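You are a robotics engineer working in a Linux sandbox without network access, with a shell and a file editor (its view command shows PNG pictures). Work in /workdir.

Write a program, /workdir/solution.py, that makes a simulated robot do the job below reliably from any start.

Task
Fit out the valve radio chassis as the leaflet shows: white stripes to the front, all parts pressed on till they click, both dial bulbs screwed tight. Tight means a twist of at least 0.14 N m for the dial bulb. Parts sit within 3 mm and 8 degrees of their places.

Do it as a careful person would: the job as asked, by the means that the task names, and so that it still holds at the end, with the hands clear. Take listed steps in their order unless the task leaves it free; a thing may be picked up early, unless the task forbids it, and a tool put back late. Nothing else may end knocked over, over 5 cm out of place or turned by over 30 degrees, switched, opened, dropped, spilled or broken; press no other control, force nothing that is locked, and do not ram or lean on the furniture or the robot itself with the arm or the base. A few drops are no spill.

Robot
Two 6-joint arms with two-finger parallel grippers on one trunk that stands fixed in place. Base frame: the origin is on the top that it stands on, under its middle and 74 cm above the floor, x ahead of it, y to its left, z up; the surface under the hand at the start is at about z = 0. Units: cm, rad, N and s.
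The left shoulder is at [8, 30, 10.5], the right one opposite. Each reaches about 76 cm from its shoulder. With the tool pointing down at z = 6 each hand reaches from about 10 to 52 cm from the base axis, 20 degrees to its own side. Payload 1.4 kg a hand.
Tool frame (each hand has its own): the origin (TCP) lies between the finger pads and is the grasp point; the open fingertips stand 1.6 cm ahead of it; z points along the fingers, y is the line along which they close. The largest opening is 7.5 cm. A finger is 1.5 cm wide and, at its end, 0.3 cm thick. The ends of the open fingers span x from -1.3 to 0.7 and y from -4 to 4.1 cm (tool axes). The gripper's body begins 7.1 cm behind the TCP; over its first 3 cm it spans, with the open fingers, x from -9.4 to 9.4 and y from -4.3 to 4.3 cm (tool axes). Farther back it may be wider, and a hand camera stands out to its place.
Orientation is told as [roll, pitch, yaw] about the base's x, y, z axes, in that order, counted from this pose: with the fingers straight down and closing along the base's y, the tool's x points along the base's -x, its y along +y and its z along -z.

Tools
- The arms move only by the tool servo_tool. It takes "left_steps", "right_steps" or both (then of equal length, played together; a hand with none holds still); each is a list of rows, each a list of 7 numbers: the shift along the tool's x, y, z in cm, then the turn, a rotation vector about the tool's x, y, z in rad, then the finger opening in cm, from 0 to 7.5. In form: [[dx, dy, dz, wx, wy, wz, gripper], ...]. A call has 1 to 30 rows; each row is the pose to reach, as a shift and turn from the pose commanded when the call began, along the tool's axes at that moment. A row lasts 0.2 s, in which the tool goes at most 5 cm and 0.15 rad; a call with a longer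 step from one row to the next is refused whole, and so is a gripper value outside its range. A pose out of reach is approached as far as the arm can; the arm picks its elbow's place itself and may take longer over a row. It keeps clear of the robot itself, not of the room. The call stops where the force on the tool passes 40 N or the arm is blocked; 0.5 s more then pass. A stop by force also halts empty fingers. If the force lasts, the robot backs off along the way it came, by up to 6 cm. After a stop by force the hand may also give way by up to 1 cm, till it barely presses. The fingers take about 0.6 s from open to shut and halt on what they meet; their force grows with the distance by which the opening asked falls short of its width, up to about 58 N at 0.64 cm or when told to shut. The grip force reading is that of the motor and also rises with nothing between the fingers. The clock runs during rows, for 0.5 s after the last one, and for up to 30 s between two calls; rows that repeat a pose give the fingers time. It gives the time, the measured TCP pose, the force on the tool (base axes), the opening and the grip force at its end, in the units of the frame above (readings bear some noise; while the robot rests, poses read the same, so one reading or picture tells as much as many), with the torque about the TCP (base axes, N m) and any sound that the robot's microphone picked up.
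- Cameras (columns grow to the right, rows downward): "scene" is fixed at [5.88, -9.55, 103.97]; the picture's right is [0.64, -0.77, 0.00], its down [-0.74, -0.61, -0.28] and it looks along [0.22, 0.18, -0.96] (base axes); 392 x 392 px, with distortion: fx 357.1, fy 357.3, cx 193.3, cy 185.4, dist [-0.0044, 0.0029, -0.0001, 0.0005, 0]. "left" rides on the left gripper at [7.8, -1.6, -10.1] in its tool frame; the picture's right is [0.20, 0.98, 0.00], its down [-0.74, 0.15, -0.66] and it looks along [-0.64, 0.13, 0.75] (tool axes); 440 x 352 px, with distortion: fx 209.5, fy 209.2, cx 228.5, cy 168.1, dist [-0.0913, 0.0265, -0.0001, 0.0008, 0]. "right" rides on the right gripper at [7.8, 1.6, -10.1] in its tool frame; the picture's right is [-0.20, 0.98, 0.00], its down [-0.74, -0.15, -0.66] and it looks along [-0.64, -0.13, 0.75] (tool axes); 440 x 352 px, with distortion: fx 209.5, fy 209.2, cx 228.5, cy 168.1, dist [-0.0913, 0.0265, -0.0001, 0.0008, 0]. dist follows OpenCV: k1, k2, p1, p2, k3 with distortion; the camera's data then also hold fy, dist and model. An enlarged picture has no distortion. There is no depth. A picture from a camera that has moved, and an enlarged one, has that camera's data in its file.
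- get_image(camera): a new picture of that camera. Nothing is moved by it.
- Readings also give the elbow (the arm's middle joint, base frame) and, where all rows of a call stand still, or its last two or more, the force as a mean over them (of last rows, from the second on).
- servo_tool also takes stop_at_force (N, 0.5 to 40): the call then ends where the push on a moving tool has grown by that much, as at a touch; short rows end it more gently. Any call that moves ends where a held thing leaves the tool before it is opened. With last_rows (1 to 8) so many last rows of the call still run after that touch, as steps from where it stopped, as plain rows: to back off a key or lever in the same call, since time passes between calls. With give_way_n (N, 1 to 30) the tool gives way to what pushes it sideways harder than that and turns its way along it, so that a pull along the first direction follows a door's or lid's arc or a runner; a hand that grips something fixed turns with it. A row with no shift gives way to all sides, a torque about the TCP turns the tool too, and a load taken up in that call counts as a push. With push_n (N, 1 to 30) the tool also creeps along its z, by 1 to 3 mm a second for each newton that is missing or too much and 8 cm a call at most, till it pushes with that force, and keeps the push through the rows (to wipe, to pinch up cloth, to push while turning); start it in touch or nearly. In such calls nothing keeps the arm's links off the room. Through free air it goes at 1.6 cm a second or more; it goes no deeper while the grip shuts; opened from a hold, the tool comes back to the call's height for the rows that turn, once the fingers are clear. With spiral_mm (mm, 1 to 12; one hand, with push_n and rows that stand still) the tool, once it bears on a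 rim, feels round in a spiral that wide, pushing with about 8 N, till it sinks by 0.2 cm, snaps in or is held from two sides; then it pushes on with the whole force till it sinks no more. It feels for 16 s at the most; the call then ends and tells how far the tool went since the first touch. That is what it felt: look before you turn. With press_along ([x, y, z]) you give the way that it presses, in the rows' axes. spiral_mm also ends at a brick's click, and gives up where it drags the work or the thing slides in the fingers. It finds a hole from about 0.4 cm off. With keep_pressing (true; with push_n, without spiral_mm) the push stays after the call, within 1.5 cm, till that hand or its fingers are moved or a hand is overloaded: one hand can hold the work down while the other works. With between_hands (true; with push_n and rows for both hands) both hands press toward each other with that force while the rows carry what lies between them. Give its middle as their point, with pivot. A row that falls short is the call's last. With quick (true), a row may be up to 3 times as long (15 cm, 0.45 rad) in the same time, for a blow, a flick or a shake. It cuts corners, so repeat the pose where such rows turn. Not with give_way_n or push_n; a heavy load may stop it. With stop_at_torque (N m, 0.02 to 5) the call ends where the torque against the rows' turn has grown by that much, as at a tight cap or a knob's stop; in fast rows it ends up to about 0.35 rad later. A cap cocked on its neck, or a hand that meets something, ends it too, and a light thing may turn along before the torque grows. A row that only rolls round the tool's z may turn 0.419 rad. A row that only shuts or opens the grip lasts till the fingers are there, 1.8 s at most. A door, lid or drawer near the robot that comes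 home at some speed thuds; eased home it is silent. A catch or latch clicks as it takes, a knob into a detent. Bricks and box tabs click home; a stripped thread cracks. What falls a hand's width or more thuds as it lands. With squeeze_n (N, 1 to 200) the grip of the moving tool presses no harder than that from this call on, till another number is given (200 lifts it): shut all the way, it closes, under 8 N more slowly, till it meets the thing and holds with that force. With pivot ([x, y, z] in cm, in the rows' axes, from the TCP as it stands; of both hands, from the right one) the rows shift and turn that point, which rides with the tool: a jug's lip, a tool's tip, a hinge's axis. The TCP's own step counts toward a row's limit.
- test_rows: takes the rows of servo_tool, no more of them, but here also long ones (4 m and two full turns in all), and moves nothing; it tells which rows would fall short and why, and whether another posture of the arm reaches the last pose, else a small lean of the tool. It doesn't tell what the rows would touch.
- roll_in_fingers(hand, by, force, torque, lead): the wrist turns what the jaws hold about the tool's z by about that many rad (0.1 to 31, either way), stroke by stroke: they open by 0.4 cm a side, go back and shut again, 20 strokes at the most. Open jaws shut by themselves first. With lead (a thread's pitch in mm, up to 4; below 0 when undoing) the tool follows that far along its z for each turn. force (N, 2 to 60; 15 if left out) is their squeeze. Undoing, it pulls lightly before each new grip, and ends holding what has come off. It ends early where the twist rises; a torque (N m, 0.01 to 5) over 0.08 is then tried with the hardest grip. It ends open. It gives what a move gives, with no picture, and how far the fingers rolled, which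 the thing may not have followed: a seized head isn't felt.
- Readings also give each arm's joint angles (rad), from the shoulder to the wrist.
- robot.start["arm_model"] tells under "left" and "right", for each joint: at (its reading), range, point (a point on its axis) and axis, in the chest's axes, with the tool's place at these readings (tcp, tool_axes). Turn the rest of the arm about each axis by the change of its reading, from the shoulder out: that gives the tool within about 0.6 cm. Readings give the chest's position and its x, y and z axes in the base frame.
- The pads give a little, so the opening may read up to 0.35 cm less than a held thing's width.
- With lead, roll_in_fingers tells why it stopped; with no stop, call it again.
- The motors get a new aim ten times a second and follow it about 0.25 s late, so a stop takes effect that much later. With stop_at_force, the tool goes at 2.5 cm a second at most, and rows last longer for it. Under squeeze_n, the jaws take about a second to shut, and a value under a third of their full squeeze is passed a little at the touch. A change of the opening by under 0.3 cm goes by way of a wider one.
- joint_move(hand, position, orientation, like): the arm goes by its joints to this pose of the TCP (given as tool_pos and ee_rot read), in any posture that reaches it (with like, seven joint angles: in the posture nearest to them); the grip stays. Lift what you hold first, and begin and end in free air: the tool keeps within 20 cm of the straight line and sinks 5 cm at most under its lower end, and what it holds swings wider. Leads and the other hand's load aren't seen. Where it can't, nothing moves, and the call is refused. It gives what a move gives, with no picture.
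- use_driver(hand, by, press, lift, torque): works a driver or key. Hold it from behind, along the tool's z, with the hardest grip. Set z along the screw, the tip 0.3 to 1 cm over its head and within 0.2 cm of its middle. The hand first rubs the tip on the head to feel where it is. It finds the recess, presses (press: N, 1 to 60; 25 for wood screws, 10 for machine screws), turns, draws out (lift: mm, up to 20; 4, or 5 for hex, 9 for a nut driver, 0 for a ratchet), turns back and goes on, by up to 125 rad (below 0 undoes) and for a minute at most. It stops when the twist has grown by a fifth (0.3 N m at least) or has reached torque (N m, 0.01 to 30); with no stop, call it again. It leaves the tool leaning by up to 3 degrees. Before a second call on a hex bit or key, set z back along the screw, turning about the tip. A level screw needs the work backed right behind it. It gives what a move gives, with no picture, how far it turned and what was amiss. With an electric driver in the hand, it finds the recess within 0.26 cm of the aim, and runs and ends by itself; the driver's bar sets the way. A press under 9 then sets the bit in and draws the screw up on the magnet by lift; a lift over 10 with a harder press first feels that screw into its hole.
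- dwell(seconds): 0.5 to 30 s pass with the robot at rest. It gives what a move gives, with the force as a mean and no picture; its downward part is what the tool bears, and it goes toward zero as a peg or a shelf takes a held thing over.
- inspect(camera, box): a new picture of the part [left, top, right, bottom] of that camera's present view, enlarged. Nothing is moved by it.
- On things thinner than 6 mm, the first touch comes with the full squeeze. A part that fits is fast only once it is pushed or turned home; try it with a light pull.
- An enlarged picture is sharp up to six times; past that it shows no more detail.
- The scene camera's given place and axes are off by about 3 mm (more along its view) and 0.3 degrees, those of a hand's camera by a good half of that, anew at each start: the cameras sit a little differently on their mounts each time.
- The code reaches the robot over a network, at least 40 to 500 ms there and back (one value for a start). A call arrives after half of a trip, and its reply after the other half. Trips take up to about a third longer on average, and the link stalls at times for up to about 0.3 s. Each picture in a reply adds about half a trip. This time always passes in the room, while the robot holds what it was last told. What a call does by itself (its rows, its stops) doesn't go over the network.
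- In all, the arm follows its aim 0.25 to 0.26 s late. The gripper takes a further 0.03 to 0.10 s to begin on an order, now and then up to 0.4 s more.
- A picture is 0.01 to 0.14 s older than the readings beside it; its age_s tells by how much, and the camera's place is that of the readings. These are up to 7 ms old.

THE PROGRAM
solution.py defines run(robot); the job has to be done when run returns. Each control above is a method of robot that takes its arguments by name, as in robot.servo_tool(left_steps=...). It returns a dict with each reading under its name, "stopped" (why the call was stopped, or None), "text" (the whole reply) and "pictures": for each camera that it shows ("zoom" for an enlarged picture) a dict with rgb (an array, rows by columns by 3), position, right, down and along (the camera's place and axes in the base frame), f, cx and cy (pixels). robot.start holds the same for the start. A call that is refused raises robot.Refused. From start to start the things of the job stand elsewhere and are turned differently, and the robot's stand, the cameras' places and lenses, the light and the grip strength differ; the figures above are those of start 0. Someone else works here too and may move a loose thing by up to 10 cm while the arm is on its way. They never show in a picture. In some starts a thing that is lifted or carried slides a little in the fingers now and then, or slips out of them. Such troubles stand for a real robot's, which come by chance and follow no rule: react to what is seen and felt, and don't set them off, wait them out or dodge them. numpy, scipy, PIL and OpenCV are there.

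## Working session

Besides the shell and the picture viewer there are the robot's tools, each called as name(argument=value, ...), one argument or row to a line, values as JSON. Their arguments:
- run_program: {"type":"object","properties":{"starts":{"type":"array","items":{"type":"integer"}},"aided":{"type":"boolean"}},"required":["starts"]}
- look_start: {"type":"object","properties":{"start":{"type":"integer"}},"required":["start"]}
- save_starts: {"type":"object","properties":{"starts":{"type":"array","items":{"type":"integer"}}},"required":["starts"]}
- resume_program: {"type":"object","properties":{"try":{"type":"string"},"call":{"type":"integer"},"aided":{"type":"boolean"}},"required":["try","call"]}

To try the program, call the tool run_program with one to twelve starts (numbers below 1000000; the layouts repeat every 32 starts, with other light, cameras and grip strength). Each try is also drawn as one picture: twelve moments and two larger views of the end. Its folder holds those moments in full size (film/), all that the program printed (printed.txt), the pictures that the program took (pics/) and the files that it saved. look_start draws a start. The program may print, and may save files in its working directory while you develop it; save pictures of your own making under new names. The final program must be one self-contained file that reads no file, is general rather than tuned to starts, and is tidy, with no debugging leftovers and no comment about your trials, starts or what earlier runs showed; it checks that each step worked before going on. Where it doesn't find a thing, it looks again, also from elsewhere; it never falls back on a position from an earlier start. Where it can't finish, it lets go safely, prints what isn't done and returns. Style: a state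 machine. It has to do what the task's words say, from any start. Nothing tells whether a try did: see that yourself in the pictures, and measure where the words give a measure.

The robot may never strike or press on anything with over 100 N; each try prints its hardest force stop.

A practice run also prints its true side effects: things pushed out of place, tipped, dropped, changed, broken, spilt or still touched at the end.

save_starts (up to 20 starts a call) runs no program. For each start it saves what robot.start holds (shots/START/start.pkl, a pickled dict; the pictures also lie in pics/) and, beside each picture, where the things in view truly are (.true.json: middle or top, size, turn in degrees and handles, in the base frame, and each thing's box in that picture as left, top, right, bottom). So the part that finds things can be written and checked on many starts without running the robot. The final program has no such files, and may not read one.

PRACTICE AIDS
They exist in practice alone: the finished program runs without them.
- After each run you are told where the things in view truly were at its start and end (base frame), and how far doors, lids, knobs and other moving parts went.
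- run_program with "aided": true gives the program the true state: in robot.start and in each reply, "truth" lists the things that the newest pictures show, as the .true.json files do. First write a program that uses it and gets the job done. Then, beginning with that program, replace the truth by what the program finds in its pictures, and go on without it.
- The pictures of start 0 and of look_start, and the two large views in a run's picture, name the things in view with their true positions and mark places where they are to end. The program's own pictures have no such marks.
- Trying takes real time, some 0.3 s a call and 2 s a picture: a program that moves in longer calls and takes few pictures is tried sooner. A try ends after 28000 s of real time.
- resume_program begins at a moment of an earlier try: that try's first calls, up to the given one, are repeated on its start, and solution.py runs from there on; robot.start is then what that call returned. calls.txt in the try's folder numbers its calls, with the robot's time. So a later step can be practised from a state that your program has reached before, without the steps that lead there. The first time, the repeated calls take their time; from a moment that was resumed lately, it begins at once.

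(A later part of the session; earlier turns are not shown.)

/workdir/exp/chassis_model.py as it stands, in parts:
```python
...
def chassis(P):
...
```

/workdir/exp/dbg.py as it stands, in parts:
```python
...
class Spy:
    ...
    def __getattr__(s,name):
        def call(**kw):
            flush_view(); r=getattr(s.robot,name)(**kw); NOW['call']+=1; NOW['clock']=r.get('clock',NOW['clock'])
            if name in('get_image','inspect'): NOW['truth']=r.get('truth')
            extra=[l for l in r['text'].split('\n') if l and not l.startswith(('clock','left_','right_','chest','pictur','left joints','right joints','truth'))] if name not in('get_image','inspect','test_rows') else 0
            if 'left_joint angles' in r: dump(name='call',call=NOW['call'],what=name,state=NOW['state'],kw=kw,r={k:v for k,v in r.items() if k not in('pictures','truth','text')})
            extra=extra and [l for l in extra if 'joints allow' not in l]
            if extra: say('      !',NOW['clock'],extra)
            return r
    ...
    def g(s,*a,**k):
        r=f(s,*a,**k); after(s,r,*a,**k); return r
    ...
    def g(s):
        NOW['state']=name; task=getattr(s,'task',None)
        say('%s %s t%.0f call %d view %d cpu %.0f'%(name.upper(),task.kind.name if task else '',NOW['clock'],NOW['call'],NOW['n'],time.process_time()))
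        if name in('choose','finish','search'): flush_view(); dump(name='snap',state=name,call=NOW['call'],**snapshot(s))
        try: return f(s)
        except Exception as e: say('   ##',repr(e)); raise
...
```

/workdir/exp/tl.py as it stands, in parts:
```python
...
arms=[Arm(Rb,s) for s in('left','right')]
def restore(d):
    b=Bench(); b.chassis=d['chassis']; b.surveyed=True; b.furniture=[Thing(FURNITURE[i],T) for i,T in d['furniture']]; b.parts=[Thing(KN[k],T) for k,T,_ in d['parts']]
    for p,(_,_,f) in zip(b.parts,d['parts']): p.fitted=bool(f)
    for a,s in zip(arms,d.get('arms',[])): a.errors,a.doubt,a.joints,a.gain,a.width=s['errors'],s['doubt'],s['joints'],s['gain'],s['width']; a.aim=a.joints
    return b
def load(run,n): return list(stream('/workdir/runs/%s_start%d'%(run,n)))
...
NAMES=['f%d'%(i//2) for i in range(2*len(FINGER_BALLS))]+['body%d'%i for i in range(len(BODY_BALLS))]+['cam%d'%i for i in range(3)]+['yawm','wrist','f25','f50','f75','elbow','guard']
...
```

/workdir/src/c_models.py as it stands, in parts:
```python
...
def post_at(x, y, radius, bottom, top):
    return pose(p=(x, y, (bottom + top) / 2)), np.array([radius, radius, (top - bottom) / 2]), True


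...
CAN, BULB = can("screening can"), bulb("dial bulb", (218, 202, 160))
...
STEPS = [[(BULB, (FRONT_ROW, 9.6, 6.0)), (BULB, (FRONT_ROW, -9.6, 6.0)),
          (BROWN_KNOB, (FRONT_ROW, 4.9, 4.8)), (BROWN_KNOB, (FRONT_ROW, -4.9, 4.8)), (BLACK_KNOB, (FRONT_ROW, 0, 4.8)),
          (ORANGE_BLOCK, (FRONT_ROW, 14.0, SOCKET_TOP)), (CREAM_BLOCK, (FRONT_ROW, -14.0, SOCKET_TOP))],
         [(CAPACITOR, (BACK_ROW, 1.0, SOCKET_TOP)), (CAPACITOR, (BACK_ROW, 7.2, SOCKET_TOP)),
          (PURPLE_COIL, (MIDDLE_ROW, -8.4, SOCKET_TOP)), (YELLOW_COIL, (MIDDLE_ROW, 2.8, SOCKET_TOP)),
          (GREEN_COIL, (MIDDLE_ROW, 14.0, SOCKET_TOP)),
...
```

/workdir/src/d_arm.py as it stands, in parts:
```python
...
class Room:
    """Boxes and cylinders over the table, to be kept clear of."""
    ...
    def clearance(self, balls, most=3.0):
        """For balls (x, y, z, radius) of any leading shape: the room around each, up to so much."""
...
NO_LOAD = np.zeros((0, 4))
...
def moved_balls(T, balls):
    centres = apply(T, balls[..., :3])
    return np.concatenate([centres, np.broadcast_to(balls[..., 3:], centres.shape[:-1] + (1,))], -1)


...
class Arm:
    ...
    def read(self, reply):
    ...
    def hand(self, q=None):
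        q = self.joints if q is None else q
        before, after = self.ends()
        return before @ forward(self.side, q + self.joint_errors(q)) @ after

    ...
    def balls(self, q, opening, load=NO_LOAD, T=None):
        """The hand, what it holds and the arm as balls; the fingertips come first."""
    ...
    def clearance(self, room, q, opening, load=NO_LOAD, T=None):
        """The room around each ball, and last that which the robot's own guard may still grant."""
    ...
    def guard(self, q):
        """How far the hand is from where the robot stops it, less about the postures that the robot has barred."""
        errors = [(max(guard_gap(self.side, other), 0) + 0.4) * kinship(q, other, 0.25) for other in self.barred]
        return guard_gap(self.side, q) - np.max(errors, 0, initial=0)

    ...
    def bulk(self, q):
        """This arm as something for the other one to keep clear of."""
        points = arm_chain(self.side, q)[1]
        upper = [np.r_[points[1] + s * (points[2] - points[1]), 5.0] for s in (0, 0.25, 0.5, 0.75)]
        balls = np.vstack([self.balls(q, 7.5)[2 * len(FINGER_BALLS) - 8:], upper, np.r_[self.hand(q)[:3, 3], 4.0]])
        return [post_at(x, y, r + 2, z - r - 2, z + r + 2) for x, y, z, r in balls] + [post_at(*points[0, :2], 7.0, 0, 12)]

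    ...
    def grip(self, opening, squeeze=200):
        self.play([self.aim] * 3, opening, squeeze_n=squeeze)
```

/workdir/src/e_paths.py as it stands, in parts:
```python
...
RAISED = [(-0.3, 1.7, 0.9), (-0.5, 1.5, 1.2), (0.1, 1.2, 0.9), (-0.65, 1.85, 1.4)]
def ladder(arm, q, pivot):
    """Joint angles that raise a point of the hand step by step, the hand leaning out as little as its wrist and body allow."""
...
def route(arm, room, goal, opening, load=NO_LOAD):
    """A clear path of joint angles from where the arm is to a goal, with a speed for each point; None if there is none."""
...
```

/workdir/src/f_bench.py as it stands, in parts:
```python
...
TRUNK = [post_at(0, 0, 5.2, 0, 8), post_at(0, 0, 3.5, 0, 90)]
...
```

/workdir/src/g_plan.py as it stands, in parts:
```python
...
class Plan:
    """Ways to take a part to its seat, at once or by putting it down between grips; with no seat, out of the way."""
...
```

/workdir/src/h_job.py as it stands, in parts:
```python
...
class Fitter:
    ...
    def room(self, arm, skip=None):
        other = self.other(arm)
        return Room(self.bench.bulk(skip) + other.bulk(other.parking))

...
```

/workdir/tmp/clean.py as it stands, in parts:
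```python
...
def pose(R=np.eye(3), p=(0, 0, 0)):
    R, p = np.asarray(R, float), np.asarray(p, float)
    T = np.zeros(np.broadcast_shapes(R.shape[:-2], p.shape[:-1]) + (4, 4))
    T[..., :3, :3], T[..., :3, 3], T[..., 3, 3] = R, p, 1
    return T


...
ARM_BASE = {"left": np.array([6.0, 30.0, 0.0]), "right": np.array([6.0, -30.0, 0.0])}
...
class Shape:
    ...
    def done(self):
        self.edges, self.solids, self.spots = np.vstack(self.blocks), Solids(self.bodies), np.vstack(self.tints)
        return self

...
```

View /workdir/tmp/s.png

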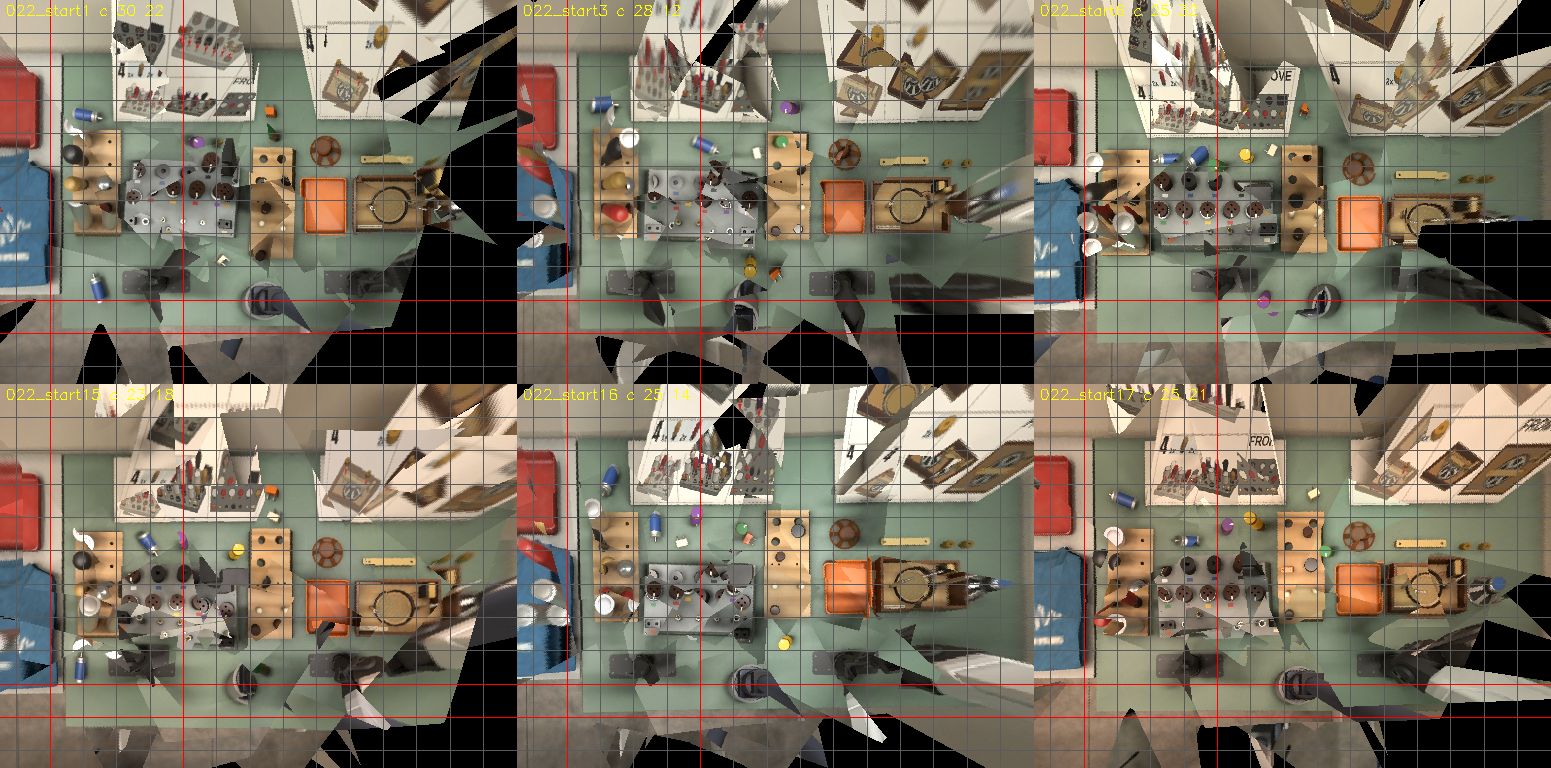

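```bash
cd /workdir && sed -i "s/if 'joints allow' not in l\]/if 'joints allow' not in l and 'stops so far' not in l]/" exp/dbg.py; sed -i "s/'learn|twist|found/'stops so far|learn|twist|found/" lg; ./lg 022 1 511 876 | grep -v "^ best\|^ grip (7\|sight_thing\|^CHECK\|^RELEASE"
```

```text
INSPECT t511 c220 v31 orange block
 thing orange block True [54.36 -4.08 1.02] [164.61 91.96]
 plan orange block cost 10.17 stops 188 180
APPROACH t516 c223 v33
 thing orange block True [54.13 -4.24 1.09] [154.03 90.97]
 pick left 364 of 736 z [0.63 -0.03 -0.78]
GRIP t522 c225 v34
 down [-0.05 -0.01 -0.03 0.18 0.01 -0.06] [-1.4 1.3 -1.2]
 grip (0.0,) 3.1
 lifted F [-3. 3.2 -1.2]
CARRY t533 c234 v34
 goal False None [6.12 60.43 0.72] [164.5 90. ] q [1.33 0.1 2.01 0.98 -0.67 -1.52]
SET_DOWN t542 c237 v34
 load [-0.09 -0. -0.05 0.23 -0.88 -0.21]
 ## Mishap("the orange block can't be brought over its place")
RECOVER t548 c243 v35
CARRY t552 c245 v35
 goal False None [6.15 60.68 0.72] [180. 90.] q [1.35 0.25 1.89 1.17 -0.69 -1.83]
SET_DOWN t555 c247 v35
 load [-0.09 0. -0.07 0.61 -0.29 -0.54]
 ## Mishap("the orange block can't be brought over its place")
RECOVER t561 c253 v36
CARRY t564 c255 v36
 goal False None [54.13 -4.24 1.09] [154.03 90.97] q [-0.69 1.02 0.67 0.87 -0.36 -0.51]
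SET_DOWN t572 c257 v36
 load [-0.07 -0.02 -0.04 0.21 -0.42 -0.18]
 align [0.5] off [-0.11 -0.04 0.4 -0.31 0.38 -0.21] F [4. -3.8 -0.1] w 3.07
 lower [-0.3 0.06] off [0.01 -0.09 0.04 -0.43 -0.1 -0.14] F [3. -2.2 0.8] w 3.07
 grip (4.0,) 3.98
INSPECT t586 c268 v37 orange block
 thing orange block True [56.09 -4.26 1.29] [63.4 90.73]
 plan orange block cost 10.21 stops 319 180
APPROACH t590 c271 v39
 thing orange block False [56.09 -4.26 1.29] [63.4 90.73]
 pick right 590 of 736 z [0.58 -0.01 -0.81]
INSPECT t604 c274 v40 orange block
SEARCH t616 c281 v44
 missing []
INSPECT t626 c283 v45 orange block
 thing orange block True [52.66 -12.04 0.79] [176.48 87.62]
 plan orange block cost 9.33 stops 285 180
APPROACH t631 c286 v47
 thing orange block True [52.63 -12.09 0.88] [-162.83 87.74]
 pick right 622 of 736 z [0.3 -0. -0.95]
GRIP t638 c288 v48
 down [-0.03 -0.03 0.02 -0.09 -0.14 -0.05] [-3. -0.7 -1. ]
 grip (0.0,) 3.08
 lifted F [-1.5 -0.8 -0.9]
CARRY t649 c297 v48
 goal False None [-3.18 -14. 0.72] [-0. 90.] q [1.91 -0.44 2.45 1.02 -0.33 -1.26]
SET_DOWN t655 c298 v48
 load [0.12 0.1 0.01 -0.37 0.33 0.17]
 align [0.5] off [-0.04 -0.09 0.42 -0.13 -0.01 0.17] F [0.3 0.1 -0.2] w 3.08
 lower [-0.3 0.06] off [-0.05 0.06 0.28 0.17 0.15 -0.09] F [1.3 -2.2 9.4] w 3.08
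 grip (3.98,) 3.96
INSPECT t669 c309 v49 orange block
 thing orange block True [-3.28 -13.85 0.9 ] [-1.23 88.72]
 plan orange block cost 5.40 stops 1284 180
APPROACH t673 c313 v51
 no route left [1.08 -0.49 1.48 1. -0.02 -0. ] [-1.42 0.81 1.27 1.15 0.76 -1.37]
 no route left [1.08 -0.49 1.48 1. -0.02 -0. ] [-1.42 0.81 1.27 1.14 0.76 -1.38]
 no route left [1.08 -0.49 1.48 1. -0.02 -0. ] [-1.42 0.81 1.27 1.14 0.76 -1.38]
 no route right [-0.99 -0.49 1.49 1.02 -0. -0. ] [2.25 -0.24 2.34 1.06 0.01 -0.97]
 no route left [1.08 -0.49 1.48 1. -0.02 -0. ] [-1.43 0.81 1.28 1.13 0.76 -1.38]
 no route right [-0.99 -0.49 1.49 1.02 -0. -0. ] [2.25 -0.24 2.34 1.06 0.01 -0.96]
 allowed True 0.7 [1.8 -0.37 2.53 1. 0.01 1.74]
 thing orange block True [-3.33 -13.84 0.97] [-0.75 87.53]
 pick right 300 of 736 z [0.04 -0. -1. ]
GRIP t694 c318 v52
 down [-0.02 0.03 -0.08 -0.25 -0.15 -0.11] [-0.2 -0.7 1.3]
 grip (0.0,) 3.1
 lifted F [0.3 -0.2 -1. ]
CARRY t703 c325 v52
 goal False None [-1.31 -14.24 0.72] [165. 90.] q [2.18 -0.24 2.33 1.05 -0. -0.75]
SET_DOWN t712 c328 v52
 load [-0.05 -0.06 0.07 -0.29 -0.39 0.02]
 align [0.5] off [0.02 -0.08 0.39 -0.27 -0.15 -0. ] F [-0.5 1.7 0.7] w 3.10
 lower [-0.3 0.06] off [0.03 -0.04 0.27 -0.13 -0.1 -0.04] F [-0.1 0.4 7.6] w 3.10
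 grip (4.0,) 4.02
INSPECT t725 c339 v53 orange block
 thing orange block True [-1.39 -14.27 0.94] [-24.33 92.32]
 plan orange block cost 7.94 stops 1081 180
APPROACH t728 c342 v55
 thing orange block True [-1.33 -14.29 0.91] [-29.54 93.16]
 pick right 220 of 736 z [0.68 -0.19 -0.71]
GRIP t734 c344 v56
 down [0.05 -0.11 0.04 -0.18 -0.35 -0.04] [0.9 -1.9 2.2]
 grip (0.0,) 3.09
 lifted F [-0.5 0.8 -0.6]
CARRY t744 c353 v56
 goal False board [28.77 -7.84 2. ] [-1.51 0.03] q [1.03 -0.14 2.3 0.48 0.67 0.81]
INSERT t752 c354 v56
 thing board True [28.97 -4.34 0. ] [-1.79 0.05]
 load [-0.04 0.08 -0.12 0.07 -0.59 0.2 ]
 align [1.75] off [0.07 -0.05 1.6 -0.24 -0.1 0.03] F [0.5 1.4 -0.5] w 3.09
 thing board True [28.94 -4.31 -0. ] [-1.83 0.05]
 load [-0.1 0.05 -0.05 0.09 -1.05 0.03]
 align [1.75] off [-0.06 0. 1.71 0.17 0.27 -0.11] F [-0.5 0.3 -1.3] w 3.09
 lower [0.85 0.04 1.5 ] off [-0.19 -0.02 0.39 -0.45 0.54 0.3 ] F [-0.5 -1.7 0.4] w 3.09
SET_DOWN t766 c367 v58
 lower [-0.3 0.06] off [-0.02 -0.03 0.15 -0.19 -0.01 0.18] F [-2.2 -0.4 6.9] w 3.09
 grip (3.9899999999999998,) 4.0
INSPECT t774 c372 v58 orange block
 thing orange block True [28.65 -7.68 2.16] [-1.29 1.23]
 plan orange block cost 0.74 direct 301 180
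APPROACH t777 c375 v60
 thing orange block True [28.52 -7.76 2.21] [-1.47 2.6 ]
 pick left 20 of 736 z [-0.05 -0. -1. ]
GRIP t788 c379 v61
 down [-0. 0.11 -0.3 0.11 0.27 0.06] [3.4 -3.5 -0.1]
 grip (0.0,) 3.09
 lifted F [-1.2 1.9 -1.2]
CARRY t800 c390 v61
 goal True None [23.88 36.89 5.92] [-3.77 0. ] q [0.28 -0.14 2.03 1.25 0.03 0.35]
INSERT t804 c391 v61
 load [-0.09 0. -0.13 0.05 -1.38 -0.08]
 align [1.75] off [0. 0.05 1.65 0.03 0.13 0.02] F [0.6 -0.1 0.7] w 3.09
 load [-0.09 -0. -0.04 0.13 2.64 -0.22]
 align [1.75] off [-0.01 0.03 1.77 0.18 -0.37 0.02] F [0.5 0.9 0.2] w 3.09
 lower [0.85 0.04 1.5 ] off [-0.21 -0.02 0.96 -0.17 0.59 0.02] F [0.1 0.1 5.9] w 3.09
PRESS t816 c401 v63
 pressed False off [-0.32 -0.15 0.15 -0.32 0.73 -0.07] F [0.96 0.8 23.76] w 3.09
 grip (3.9899999999999998,) 3.99
 FAILED orange block
INSPECT t831 c412 v64 orange block
 thing orange block True [23.88 37.03 6.1 ] [-3.67 1.03]
 plan orange block cost 0.57 direct 182 180
APPROACH t834 c415 v66
 thing orange block True [23.71 37.07 6.12] [-2.95 1.02]
 pick left 21 of 736 z [-0.02 -0.01 -1. ]
GRIP t838 c417 v67
 down [-0.04 -0.07 -0.13 -0.13 0.33 -0. ] [-0.7 -0.1 -0.6]
 grip (0.0,) 1.51
 lifted F [-0.5 0.2 -0.4]
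CARRY t850 c428 v67
 goal True None [23.88 36.89 5.92] [-3.77 0. ] q [0.55 -0.23 2.12 1.26 0.02 -0.95]
INSERT t852 c429 v67
 load [0.08 -0.05 0.04 0.29 0. 0.33]
 align [1.75] off [0. 0.05 1.67 -0.12 0.03 0.13] F [2.5 0.6 0. ] w 1.51
 load [0.09 -0.08 0.03 0.21 0.09 0.29]
 align [1.75] off [-0.07 -0.01 1.69 0.04 0.12 -0.31] F [-0.4 -1. 0.5] w 1.51
 lower [0.85 0.04 1.5 ] off [0.07 0.08 0.83 0.17 -0.25 0.02] F [2.2 0.7 3.2] w 1.51
PRESS t864 c442 v69
 ! 869.8 ['heard: snap']
 pressed True off [0.03 0.15 -0.31 0.42 -0.03 0.03] F [1.18 -0.01 14.59] w 1.51
 grip (2.41,) 2.41
 DONE orange block
INSPECT t876 c450 v69 cream block
 thing cream block True [11.71 10.59 0.92] [-55.57 90.42]
```

```bash
cd /workdir && F='^ best\|^ grip (\|sight_thing\|^CHECK\|^RELEASE\|^ load\|^ lifted\|^ down\|^SET_D\|^GRIP\|^APPR\|^CARRY'; ./lg 022 3 537 800 | grep -v "$F"; echo =====;  ./lg 022 5 552 570 | grep -v "$F";  ./lg 022 5 664 830 | grep -v "$F"; echo =====;  ./lg 022 13 592 610 | grep -v "$F"
```

```text
INSPECT t537 c220 v31 orange block
 thing orange block True [ 8.1 -10.79 0.85] [98.86 89.18]
 plan orange block cost inf stops 808 195
 plan orange block cost inf stops 1106 195
 plan orange block cost inf stops 808 195
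 plan orange block cost 10.48 stops 808 195
 plan brown knob cost 2.16 stops 436 0
INSPECT t539 c223 v33 orange block
 thing brown knob True [21.61 -10.31 1.96] [0.72 0.39]
 plan brown knob cost 2.20 stops 437 0
 thing brown knob True [21.46 -10.49 1.88] [-0.02 0.08]
 pick left 46 of 1104 z [0. -0. -1.]
 ## Mishap('stopped in row 27 (left hand): the force on the tool passed its limit at 40 N (the readings are from after the stop); the commanded pose is now the measured one')
RECOVER t596 c243 v38
 goal False None [43.46 25.42 0. ] [30. 0.] q [-0.1 0.6 1.39 1.11 0.01 -0.06]
 align [0.5] off [0.03 0.02 0.52 -0.15 -0.24 0.27] F [0.1 0.2 0.6] w 2.48
 lower [-0.3 0.06] off [-0.06 0.02 -0.22 -0.14 -0.07 0.27] F [2.1 0.6 3.5] w 2.48
 lower [-0.7 0.06] off [-0.05 0.03 -0.26 0.28 -0.12 0.06] F [0.9 0.3 4.8] w 2.48
INSPECT t618 c255 v39 orange block
 thing orange block True [ 8.04 -10.7 0.95] [87.55 89.21]
 plan orange block cost 10.46 stops 979 195
 no route left [-1.01 0.21 1.54 1.24 0.49 -0.07] [-1.41 0.45 1.54 1.11 0.01 -1.99]
 thing orange block True [ 8.07 -10.68 0.97] [43.94 88.22]
 pick left 638 of 736 z [-0.26 -0.18 -0.95]
 no route left [-1.48 0.46 1.55 0.93 0.29 1.06] [-1.95 -0.38 2.4 1.03 0.35 1.5 ]
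 goal False None [27.57 48.42 0.72] [180. 90.] q [0.77 -0.08 2.14 0.78 0.24 0.8 ]
 ## Mishap("the orange block can't be brought over its place")
RECOVER t658 c277 v43
 goal False None [-2.8 14.47 0.72] [-12.2 90. ] q [-1.94 -0.38 2.39 1.04 0.34 1.5 ]
 align [0.5] off [0.03 0.06 0.48 0.26 -0.11 0.02] F [1.2 1.4 4. ] w 3.12
 lower [-0.3 0.06] off [-0.05 0.03 0.43 -0.02 -0.3 0.31] F [1.8 0.8 12.6] w 3.12
INSPECT t684 c292 v44 orange block
 thing orange block True [-2.9 14.44 0.9 ] [83.93 90.18]
 plan orange block cost 7.25 stops 1242 195
 no route right [-0.98 -0.5 1.51 0.99 0.01 -0. ] [1.42 0.61 1.58 0.79 -0.73 1.69]
 allowed False 0.9 [-1.25 0.19 2.44 0.94 0.61 -0.83]
 no route right [-0.98 -0.5 1.51 0.99 0.01 -0. ] [1.43 0.61 1.58 0.78 -0.73 1.7 ]
 allowed False 1.0 [-1.26 0.18 2.45 0.94 0.62 -0.84]
 no route right [-0.98 -0.5 1.51 0.99 0.01 -0. ] [1.43 0.62 1.59 0.78 -0.73 1.69]
 thing orange block True [-2.97 14.48 0.95] [0.07 88.41]
 pick left 670 of 736 z [0.03 0. -1. ]
 goal False None [-2.8 14.47 0.72] [-15. 90.] q [-2.3 -0.26 2.34 1.01 -0. 1.15]
 align [0.5] off [0.11 0.08 0.35 0.32 -0.14 -0.08] F [1.2 1.9 -1.3] w 3.12
 lower [-0.3 0.06] off [0.02 0.02 0.19 -0.31 -0.29 0.3 ] F [0.2 2.3 6.7] w 3.12
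INSPECT t735 c321 v48 orange block
 thing orange block True [-2.67 14.47 0.78] [56.54 89.56]
 plan orange block cost 7.16 stops 933 195
 no route right [-0.98 -0.5 1.51 0.99 0.01 -0. ] [1.42 0.62 1.57 0.8 -0.72 1.69]
 no route right [-0.98 -0.5 1.51 0.99 0.01 -0. ] [1.43 0.62 1.57 0.8 -0.72 1.69]
 no route right [-0.98 -0.5 1.51 0.99 0.01 -0. ] [1.43 0.62 1.58 0.79 -0.72 1.69]
 thing orange block True [-2.73 14.45 0.87] [-19.42 88.36]
 pick left 670 of 736 z [0.03 -0.01 -1. ]
 goal False None [-2.8 14.47 0.72] [-15. 90.] q [-2.29 -0.26 2.36 1.01 -0. 1.16]
 align [0.5] off [0.05 0.1 0.38 0.12 -0.1 0.23] F [-0.9 -1.1 -0.5] w 3.08
 lower [-0.3 0.06] off [0.03 0.04 0.18 -0.02 -0.02 0.06] F [-0.3 0.2 6.8] w 3.08
INSPECT t786 c348 v52 orange block
 thing orange block True [-2.6 14.52 0.69] [41.07 88.72]
 plan orange block cost 7.34 stops 673 195
 no route right [-0.98 -0.5 1.51 0.99 0.01 -0. ] [1.43 0.59 1.61 0.75 -0.71 1.72]
 no route right [-0.98 -0.5 1.51 0.99 0.01 -0. ] [1.43 0.59 1.61 0.75 -0.7 1.73]
 no route right [-0.98 -0.5 1.51 0.99 0.01 -0. ] [1.43 0.59 1.62 0.75 -0.71 1.73]
 thing orange block True [-2.71 14.49 0.87] [13.76 87.91]
 pick left 670 of 736 z [0.04 0.01 -1. ]
=====
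INSPECT t552 c221 v31 orange block
 thing orange block True [8.78 10.18 1.04] [80.39 90.08]
 plan orange block cost inf stops 1533 183
 plan orange block cost inf stops 1534 183
 plan orange block cost inf stops 1533 183
 plan orange block cost inf stops 1533 191
 ## Mishap('no way to take hold of the orange block')
RECOVER t555 c224 v33
INSPECT t567 c225 v33 orange block
 thing orange block True [8.71 10.15 0.97] [41.02 91.84]
INSPECT t664 c251 v45 cream block
 thing cream block True [14.34 7.87 1.04] [-24.26 87.26]
 plan cream block cost 6.57 stops 1417 350
 thing cream block False [14.34 7.87 1.04] [-24.26 87.26]
 pick left 348 of 736 z [0.35 -0.16 -0.92]
INSPECT t676 c257 v48 cream block
SEARCH t687 c263 v52
 missing []
INSPECT t692 c265 v53 cream block
 thing cream block True [14.21 13.96 0.91] [133.08 91.62]
 plan cream block cost 6.88 stops 708 350
 thing cream block True [14.07 13.94 0.98] [132. 91.2]
 pick left 348 of 736 z [0.3 -0.13 -0.95]
 goal False None [3.2 12.69 0.72] [-168.06 90. ] q [-1.67 -0.46 2.45 1. 0.34 1.2 ]
 align [0.5] off [-0.05 0.07 0.4 0.17 0.07 0.04] F [0.2 0.3 0. ] w 3.09
 lower [-0.3 0.06] off [-0.02 0.02 0.34 0.08 0.04 0. ] F [0.7 2.8 11.1] w 3.09
INSPECT t742 c293 v57 cream block
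 thing cream block True [3.06 12.82 0.91] [-129.53 87.24]
 plan cream block cost 2.84 direct 992 351
 thing cream block True [3.09 12.83 1.15] [-124.7 87.15]
 pick left 252 of 736 z [0.52 0.09 -0.85]
 no route left [-2.3 0.19 2.17 1.22 -0.32 0.52] [-1.43 0.16 1.87 0.89 -0.93 -1.32]
 goal False None [3.09 12.83 1.15] [-124.7 87.15] q [-2.3 0.18 2.17 1.23 -0.32 0.53]
 align [0.5] off [-0.02 0.02 0.32 0.16 -0.07 0. ] F [1.1 -0.5 -1.5] w 3.14
 lower [-0.3 0.06] off [0.12 0.12 -0.08 0.13 -0.13 0. ] F [-0.2 0.7 3.4] w 3.14
 lower [-0.7 0.06] off [0.23 0.11 -0.08 0.29 -0.65 -0.09] F [-0.9 1.1 5.5] w 3.14
INSPECT t790 c324 v61 cream block
 thing cream block True [3.25 13.02 1.03] [-144.63 88.43]
 plan cream block cost 2.67 direct 1207 350
 thing cream block True [3.29 13.06 1.15] [-160.03 88.61]
 pick left 220 of 736 z [0.63 0.15 -0.76]
 no route left [-2.33 0.32 2.12 1.29 -0.35 0.49] [-1.38 0.15 1.82 0.93 -0.79 -1.28]
 goal False None [3.29 13.06 1.15] [-160.03 88.61] q [-2.33 0.32 2.11 1.31 -0.35 0.49]
 align [0.5] off [0.01 0.03 0.41 0.13 0.01 -0.1 ] F [0.3 -0.7 0. ] w 3.06
 lower [-0.3 0.06] off [0.06 0.08 -0.07 0.09 0.03 -0.13] F [-0.6 -1.1 3. ] w 3.06
 lower [-0.7 0.06] off [0.23 0.09 -0.07 0.39 -0.85 -0.38] F [-1. -0.7 6. ] w 3.06
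=====
INSPECT t592 c251 v33 orange block
 thing orange block True [9.02 3.33 0.61] [63.82 88.02]
 plan orange block cost inf stops 160 189
 plan orange block cost inf stops 160 197
 plan orange block cost inf stops 161 189
 plan orange block cost inf stops 160 189
 ## Mishap('no way to take hold of the orange block')
RECOVER t594 c254 v35
INSPECT t606 c255 v35 orange block
 thing orange block True [9.06 3.39 0.92] [36.3 88.36]
 plan orange block cost inf stops 452 189
 plan orange block cost inf stops 452 197
 plan orange block cost inf stops 455 189
 plan orange block cost inf stops 452 189
 ## Mishap('no way to take hold of the orange block')
RECOVER t610 c258 v37
```

```bash
cd /workdir && cat exp/t41.py; cat > exp/t72.py <<'EOF'
exec(open('/workdir/exp/tl.py').read())
def rooms(b,part): return {a:Room(b.bulk(part)+o.bulk(o.parking)) for a,o in zip(arms,arms[::-1])}
for n in map(int,sys.argv[2:]):
    L=load(sys.argv[1],n); b=restore([d for d in L if d['name']=='snap'][1])
    seats={}
    for st in STEPS:
        for k,p in st: seats.setdefault(k,[]).append(p)
    for knobs in (0,1):
        for p in b.parts:
            if p.kind is BULB or (knobs and 'knob' in p.kind.name):
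                if not p.fitted: p.T=b.chassis@pose(p=seats[p.kind].pop(0)); p.fitted=True
        for p in b.parts:
            if 'block' in p.kind.name:
                P=Plan(p,b.chassis@pose(p=seats[p.kind][0]),b,rooms(b,p)); g=P.grips
                lean=lambda H,m: sorted({(('L','R')[a],int(round(np.degrees(np.arccos(-g.tools[k][2,2]))))) for a,k in zip(H.arm[m],H.grip[m]) if k<len(g.exact) and abs(g.tools[k][1,1])>.9 and -g.tools[k][2,2]<.8})
                print(n,'knobs' if knobs else '',p.kind.name,p.T[:2,3].round(0),'cost %.1f'%P.cost,'seat',lean(P.seats,P.seats.cost<9))
                if P.stops: up=P.stops.places[P.stops.place,2,2]>.7; print('      holes',lean(P.stops,up),'lying',lean(P.stops,~up&(P.stops.cost<9))[::1][:20].__len__())
EOF
python exp/t72.py 022 5 13 3 6 | cut -c1-220
```

```text
exec(open('/workdir/dev.py').read()); load_src()
KINDS={k.name:k for k in KIT}
class Rb: start=pickle.load(open('/workdir/shots/0/start.pkl','rb'))
arms=[Arm(Rb,s) for s in('left','right')]
def restore(d):
    b=Bench(); b.chassis=d['chassis']; b.surveyed=True; b.furniture=[Thing(FURNITURE[i],T) for i,T in d['furniture']]; b.parts=[Thing(KINDS[k],T) for k,T,_ in d['parts']]; return b
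def level(T):
    if abs(T[2,2])<.9: return T@pose(rot_z(np.arctan2(-T[2,1],-T[2,0])))
    return T
def descr(kind,g):
    G=grips_on(kind).tools[g]; return ('%.0f' if g<len(grips_on(kind).exact) else 'rough%.0f')%(np.degrees(np.arccos(np.clip(-G[2,2],-1,1)))*np.sign(G[2,0]+1e-9))
if __name__=='__main__':
  for n in map(int,sys.argv[1:]):
    b=restore(pickle.load(open(f'tmp/bench{n}.pk','rb'))); rng=np.random.default_rng(n); out=[]; t00=time.process_time()
    for kind,place in [x for s in STEPS for x in s]:
        loose=[p for p in b.parts if p.kind is kind and not p.fitted]
        if not loose: out.append(kind.name+' missing'); continue
        p=loose[0]; seat=b.chassis@pose(p=place); log=''
        if kind.turns==24: p.T=level(p.T)
        if kind.turns==1: p.T=p.T@pose(rot_z(rng.uniform(0,6.3))) if p.T[2,2]>.7 else level(p.T)
        for hop in range(5):
            p.stripe_seen=p.T[2,2]>.7; t=time.process_time()
            rooms={a:Room(b.bulk(p)+o.bulk(o.parking)) for a,o in(arms,arms[::-1])}
            pl=Plan(p,seat,b,rooms); pk=pl.picks()
            if not pk: log+=' FAIL starts %d seats %d'%(len(pl.starts.key),len(pl.seats.key)); break
            a,g=pk[0]; goal,final,plank=pl.goals(a,g)[0]; p.T=goal
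            log+=' [%s %s c%.1f%s]'%(a.side[0],descr(kind,g),pl.costs.min(),'' if final else '>%s%.0f,%.0f'%('slot' if plank else '',*goal[:2,3]))
            if final: break
        p.T=seat; p.fitted=True
        if hop or 'FAIL' in log or pl.costs.min()>3.2 or len(sys.argv)==2: out.append(kind.name[:3]+kind.name[-3:]+log)
    print(n,'%.0fs'%(time.process_time()-t00),*out,sep='\n   ' if len(sys.argv)==2 else ' | ',flush=True)
5  orange block [ 9. 10.] cost inf seat []
      holes [('R', 40)] lying 14
5  cream block [14.  8.] cost 6.7 seat [('L', 40), ('L', 44), ('L', 48), ('L', 55), ('R', 40), ('R', 44), ('R', 48), ('R', 55)]
      holes [('R', 40)] lying 14
5 knobs orange block [ 9. 10.] cost 6.9 seat []
      holes [('L', 40), ('L', 44), ('L', 48), ('R', 40), ('R', 44), ('R', 48)] lying 14
5 knobs cream block [14.  8.] cost 6.7 seat [('L', 40), ('L', 44), ('L', 48), ('L', 55), ('R', 40), ('R', 44), ('R', 48), ('R', 55)]
      holes [('L', 40), ('L', 44), ('L', 48), ('R', 40), ('R', 44), ('R', 48)] lying 14
13  cream block [14. -7.] cost 5.5 seat [('L', 40), ('L', 44), ('L', 48), ('L', 55), ('R', 40), ('R', 44), ('R', 48), ('R', 55)]
      holes [('L', 40), ('L', 44), ('R', 40)] lying 14
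13  orange block [9. 3.] cost inf seat []
      holes [('L', 40), ('L', 44), ('R', 40)] lying 14
13 knobs cream block [14. -7.] cost 5.5 seat [('L', 40), ('L', 44), ('L', 48), ('L', 55), ('R', 40), ('R', 44), ('R', 48), ('R', 55)]
      holes [('L', 40), ('L', 44), ('L', 48), ('R', 40), ('R', 44), ('R', 48)] lying 14
13 knobs orange block [9. 3.] cost 10.7 seat []
      holes [('L', 40), ('L', 44), ('L', 48), ('R', 40), ('R', 44), ('R', 48)] lying 14
3  orange block [  8. -11.] cost inf seat []
      holes [('L', 40), ('R', 40)] lying 14
3  cream block [45. -6.] cost inf seat [('L', 40), ('R', 40)]
      holes [('L', 40), ('R', 40)] lying 14
3 knobs orange block [  8. -11.] cost 10.8 seat []
      holes [('L', 40), ('L', 44), ('L', 48), ('R', 40), ('R', 44), ('R', 48)] lying 14
3 knobs cream block [45. -6.] cost 9.1 seat [('L', 40), ('R', 40)]
      holes [('L', 40), ('L', 44), ('L', 48), ('R', 40), ('R', 44), ('R', 48)] lying 14
6  cream block [45. 16.] cost 7.8 seat [('L', 40), ('L', 44), ('L', 48)]
      holes [] lying 14
6  orange block [56.  6.] cost 12.4 seat [('L', 40), ('L', 44), ('L', 48), ('L', 55), ('L', 70)]
      holes [] lying 14
6 knobs cream block [45. 16.] cost 7.8 seat [('L', 40), ('L', 44), ('L', 48)]
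      holes [('L', 40), ('L', 44), ('L', 48), ('R', 40), ('R', 44), ('R', 48)] lying 14
6 knobs orange block [56.  6.] cost 12.4 seat [('L', 40), ('L', 44), ('L', 48), ('L', 55), ('L', 70)]
      holes [('L', 40), ('L', 44), ('L', 48), ('R', 40), ('R', 44), ('R', 48)] lying 14
```

```bash
cd /workdir && cat > exp/t73.py <<'EOF'
exec(open('/workdir/exp/tl.py').read())
for n in map(int,sys.argv[2:]):
    L=load(sys.argv[1],n); done=[]
    for k,d in enumerate(x for x in L if x['name']=='noroute'):
        a=arms[d['side']=='right']; a.errors=d['errors']; room=Room.__new__(Room); room.__dict__.update(d['room']); args=d['args']; ld=args[1] if len(args)>1 else NO_LOAD
        if any(np.abs(np.r_[d['joints'],d['goal']]-o).max()<.25 for o in done): continue
        done.append(np.r_[d['joints'],d['goal']]); s=''
        for nm,q in(('start',d['joints']),('goal',d['goal'])):
            a.joints=a.parking.copy(); ok=route(a,room,q,*args) is not None
            if not ok:
                held=moved_balls(a.hand(q),ld); piv=ld[np.argmin(held[:,2]),:3] if len(ld) else np.zeros(3)
                r=ladder(a,q,piv); g=a.clearance(room,r,args[0],ld); nms=NAMES[:-7]+['load']*len(ld)+NAMES[-7:]
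                s+=' %s %s at %s: '%(nm,q.round(1),a.hand(q)[:3,3].round(0))+' '.join('%s%.1f'%(nms[x.argmin()],x.min()) for x in g[::2])
        print(n,k,d['side'],'load' if len(ld) else '',s or 'both ok %s %s'%(d['joints'].round(1),d['goal'].round(1)))
EOF
python exp/t73.py 022 1 3 5 6 13 17 | cut -c1-230
```

```text
1 0 left   goal [-1.4  0.8  1.3  1.1  0.8 -1.4] at [ -1. -14.   5.]: yawm0.6 cam0-0.6 f18-0.7 cam0-2.2 cam0-2.8 f15-3.1 f16-2.7 f15-4.5 f13-4.3
1 3 right   goal [ 2.2 -0.2  2.3  1.1  0.  -1. ] at [ -2. -14.   5.]: f02.8 f03.0 f03.0 f03.0 f03.0 f03.0 f03.0 f03.0 f03.0
1 6 left  both ok [-0.7  0.6  0.8  1.4  0.3  0.5] [-2.3 -0.2  1.9  1.5 -0.5  0.1]
3 0 left   goal [-1.4  0.5  1.5  1.1  0.  -2. ] at [  9. -10.   5.]: cam00.4 cam00.4 cam0-2.2 cam0-2.2 cam0-2.9 cam0-2.9 cam0-2.0 cam0-1.0 cam0-0.4
3 1 left load both ok [-1.5  0.5  1.6  0.9  0.3  1.1] [-2.  -0.4  2.4  1.   0.4  1.5]
3 2 right   goal [ 1.4  0.6  1.6  0.8 -0.7  1.7] at [-1. 14.  5.]: cam00.9 cam0-0.6 cam0-0.6 cam0-2.2 cam0-3.7 cam0-3.7 cam0-3.7 f18-3.6 f12-5.0
3 11 right   goal [ 1.4  0.6  1.5  0.9 -0.7  1.7] at [-1. 14.  5.]: cam00.6 cam0-1.2 cam0-1.2 cam0-2.3 cam0-4.4 cam0-4.4 cam0-3.6 f18-3.8 f12-5.0
3 27 right   goal [ 1.4  0.6  1.6  0.8 -0.7  1.8] at [-1. 14.  5.]: cam00.7 cam0-0.9 cam0-0.9 cam0-2.3 cam0-4.0 cam0-4.0 cam0-4.0 f18-3.5 f12-5.0
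3 30 left  both ok [-2.3 -0.3  2.3  1.  -0.   1.1] [-0.7  0.9  0.4  1.4  0.4  1.5]
3 31 left  both ok [-2.3 -0.3  2.3  1.  -0.   1.1] [-0.9  0.8  0.6  1.4 -0.5 -0.2]
3 32 right load both ok [ 2.4  0.5  1.9  1.4  0.4 -0.4] [ 0.9 -0.1  2.3  0.3  0.6  0.7]
3 33 right  both ok [ 1.4  0.6  1.   1.4  0.8 -1.8] [ 2.1 -0.5  2.3  1.3  0.7 -1.4]
5 0 right  both ok [ 1.4  0.6  1.   1.4  0.8 -1.8] [ 2.1 -0.5  2.   1.5  0.3 -0.5]
5 1 left load  start [-2.3  0.2  2.2  1.2 -0.3  0.5] at [ 1. 12.  5.]: load2.2 f162.7 f03.0 f03.0 f03.0 f03.0 f03.0 f03.0 f03.0
5 5 left   start [-2.3  0.1  2.1  1.4 -0.3  0.6] at [ 2. 13.  8.]: f171.2 f142.5 f162.8 f03.0 f03.0 f03.0 f03.0 f03.0 f03.0
5 16 left   start [-2.3 -0.   2.3  1.2 -0.3  0.6] at [ 4. 14.  5.]: guard1.3 guard1.5 f03.0 f03.0 f03.0 f03.0 f03.0 f03.0 f03.0
6 0 left   goal [-1.3  0.6  1.6  0.9  0.7 -1.6] at [  1. -14.   5.]: cam00.9 cam0-0.4 cam0-0.4 cam0-2.4 cam0-2.8 cam0-2.8 cam0-2.4 f12-2.2 f6-3.4
6 5 left   goal [-1.5  0.6  1.5  1.   0.3 -1.8] at [  1. -14.   5.]: f500.6 cam0-0.0 cam0-0.2 cam0-1.5 cam0-3.4 cam0-2.7 f18-2.6 f15-3.0 f6-3.6
6 46 left   goal [-1.3  0.6  1.6  0.9  0.7 -1.6] at [  1. -14.   5.]: cam00.8 cam0-0.4 cam0-0.4 cam0-2.5 cam0-2.8 cam0-2.8 cam0-2.4 f12-2.2 f6-3.4
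6 52 left   goal [-1.5  0.6  1.5  1.   0.3 -1.8] at [  1. -14.   5.]: f500.6 cam0-0.1 cam0-0.3 cam0-1.5 cam0-3.4 cam0-2.7 f18-2.6 f12-3.0 f6-3.7
6 70 left   goal [-1.3  0.6  1.6  0.9  0.7 -1.6] at [  1. -14.   5.]: cam00.7 cam0-0.6 cam0-0.6 cam0-2.5 cam0-3.0 cam0-3.0 cam0-2.3 f12-2.3 f6-3.5
6 92 left   goal [-1.3  0.6  1.6  0.9  0.7 -1.6] at [  1. -14.   5.]: cam00.6 cam0-0.7 cam0-0.7 cam0-2.6 cam0-3.0 cam0-3.0 cam0-2.3 f12-2.3 f6-3.6
6 96 left   goal [-1.5  0.6  1.5  1.   0.3 -1.7] at [  1. -14.   5.]: yawm0.7 cam0-0.4 cam0-0.5 cam0-1.8 cam0-3.7 cam0-2.7 f18-2.7 f12-3.2 f9-3.8
13 0 left load both ok [-1.4  0.5  1.5  1.1  0.1  0.8] [-2.1 -0.4  2.4  1.1  0.   0.7]
13 3 left load both ok [-1.4  0.5  1.5  1.1  0.1  0.8] [-2.2 -0.2  2.3  1.1  0.   1.2]
13 4 left load both ok [-1.4  0.5  1.5  1.2  0.  -0.1] [-2.1 -0.4  2.4  1.1  0.   0.7]
13 6 left load both ok [-1.4  0.5  1.5  1.2  0.  -0.1] [-2.2 -0.2  2.3  1.1  0.   1.2]
13 7 left   start [-1.4  0.7  1.3  1.3  0.7 -1.4] at [ -2. -13.   8.]: cam00.4 f18-0.0 cam0-2.6 f18-2.1 f16-2.3 f18-3.2 f15-4.0 f11-3.9 f11-3.7
13 8 left   start [-1.4  0.7  1.3  1.3  0.7 -1.4] at [ -2. -13.   8.]: cam00.5 f18-0.0 cam0-2.6 f18-2.1 f16-2.3 f18-3.2 f15-3.9 f11-3.8 f11-3.7
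13 10 left   start [-1.4  0.7  1.3  1.3  0.7 -1.4] at [ -2. -13.   8.]: cam00.5 f18-0.0 cam0-2.6 f18-2.1 f16-2.3 f18-3.2 f15-3.9 f11-3.8 f11-3.7
13 11 left   start [-1.4  0.7  1.3  1.3  0.7 -1.4] at [ -2. -13.   8.]: cam00.5 f18-0.0 cam0-2.6 f18-2.1 f16-2.3 f18-3.2 f15-3.9 f11-3.8 f11-3.7
17 0 left  both ok [-2.2 -0.5  2.2  1.2 -0.5  1.2] [-1.   1.   0.3  1.4 -0.6  0.8]
17 1 left   goal [-1.3  0.8  1.3  1.3  0.7 -1.3] at [  3. -13.   5.]: cam01.3 cam00.0 cam00.0 cam0-1.4 cam0-0.7 f12-1.0 f15-1.3 f12-1.9 f3-2.7
17 3 left load both ok [-0.5  0.6  1.4  1.2  0.  -0.7] [-2.2 -0.2  2.3  1.1  0.   0.7]
17 6 right  both ok [ 1.4  0.6  1.   1.4  0.8 -1.8] [ 2.1 -0.5  2.3  1.3  0.7 -1.4]
```

```bash
cd /workdir && cat > exp/t74.py <<'EOF'
exec(open('/workdir/exp/tl.py').read())
room=Room(TRUNK); rng=np.random.default_rng(0)
ld=np.array([(0,0,2,2.2),(0,0,6,2.2)])
for a,s in zip(arms,(-1,1)):
    q=rng.uniform((0,-1.4,.5,.3,-.5,-2),(0,.3,2.9,1.48,.5,2),(20000,6)); q[:10000,4:]=0; q[:,0]=s*1.77
    b=a.balls(q,7.5,ld); low=(b[...,2]-b[...,3]).min(-1); rad=(np.linalg.norm(b[...,:2]-ARM_BASE[a.side][:2],axis=-1)+b[...,3]).max(-1); g=a.clearance(Room([post_at(90,90,1,0,1)]),q,7.5,ld).min(-1)
    for lo in(8,12,16):
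      for m in (slice(0,10000),slice(10000,None)):
        k=np.argmin(np.where((low>lo)&(g>2.5),rad,99)[m]); print(a.side,lo,q[m][k].round(2),'rad %.1f low %.1f'%(rad[m][k],low[m][k]))
    for r in RAISED:
        q=np.r_[s*1.77,r,0,0]; b=a.balls(q,7.5,ld); print(r,(np.linalg.norm(b[...,:2]-ARM_BASE[a.side][:2],axis=-1)+b[...,3]).max(-1).round(1),(b[...,2]-b[...,3]).min(-1).round(1),a.guard(q).round(1))
EOF
python exp/t74.py
```

```text
left 8 [-1.77 -0.34  0.55  0.31  0.    0.  ] rad 13.0 low 30.4
left 8 [-1.77 -0.4   0.61  0.4  -0.08 -0.67] rad 14.1 low 29.8
left 12 [-1.77 -0.34  0.55  0.31  0.    0.  ] rad 13.0 low 30.4
left 12 [-1.77 -0.4   0.61  0.4  -0.08 -0.67] rad 14.1 low 29.8
left 16 [-1.77 -0.34  0.55  0.31  0.    0.  ] rad 13.0 low 30.4
left 16 [-1.77 -0.4   0.61  0.4  -0.08 -0.67] rad 14.1 low 29.8
(-0.3, 1.7, 0.9) 39.0 20.3 15.0
(-0.5, 1.5, 1.2) 30.6 28.5 12.3
(0.1, 1.2, 0.9) 50.5 25.7 15.7
(-0.65, 1.85, 1.4) 20.6 15.8 5.3
right 8 [ 1.77 -0.32  0.52  0.34  0.    0.  ] rad 13.9 low 30.6
right 8 [ 1.77 -0.34  0.58  0.42 -0.32 -1.64] rad 14.1 low 30.4
right 12 [ 1.77 -0.32  0.52  0.34  0.    0.  ] rad 13.9 low 30.6
right 12 [ 1.77 -0.34  0.58  0.42 -0.32 -1.64] rad 14.1 low 30.4
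right 16 [ 1.77 -0.32  0.52  0.34  0.    0.  ] rad 13.9 low 30.6
right 16 [ 1.77 -0.34  0.58  0.42 -0.32 -1.64] rad 14.1 low 30.4
(-0.3, 1.7, 0.9) 39.0 20.3 15.0
(-0.5, 1.5, 1.2) 30.6 28.5 12.3
(0.1, 1.2, 0.9) 50.5 25.7 15.7
(-0.65, 1.85, 1.4) 20.6 15.8 5.3
```

```bash
cd /workdir && cat exp/show.py | head -40; python exp/show.py 022_start1 56 61 63 67
```

```text
"""show.py RUN n n n ... : views with their fits"""
import sys; sys.path.insert(0,'/workdir')
import dev; from dev import *
dev.load_src('c_models'); K={k.name:k.shape for k in dev.KIT+dev.FURNITURE}; K['chassis']=dev.CHASSIS
run='/workdir/runs/'+sys.argv[1]
raw='raw' in sys.argv; want=[int(a) for a in sys.argv[2:] if a.isdigit()]; ims={}
for d in stream(run):
    if d.get('n') in want and 'png' in d:
        v=toview(d); im=overlay(v,[] if raw else [(K[k],T) for k,T in d['fits']],1.25 if len(want)>4 else 1.5,count=400)
        cv2.putText(im,'%d %s %s'%(d['n'],d['name'],d['side']),(4,14),0,.5,(0,255,255),1); ims[d['n']]=im
ims=[ims[n] for n in want if n in ims]; h,w=ims[0].shape[:2]; ims=[cv2.resize(i,(w,h)) for i in ims]; c=3 if len(ims)>4 else 2
while len(ims)%c: ims.append(ims[0]*0)
cv2.imwrite('/workdir/tmp/s.png',np.vstack([np.hstack(ims[i:i+c]) for i in range(0,len(ims),c)]))
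```

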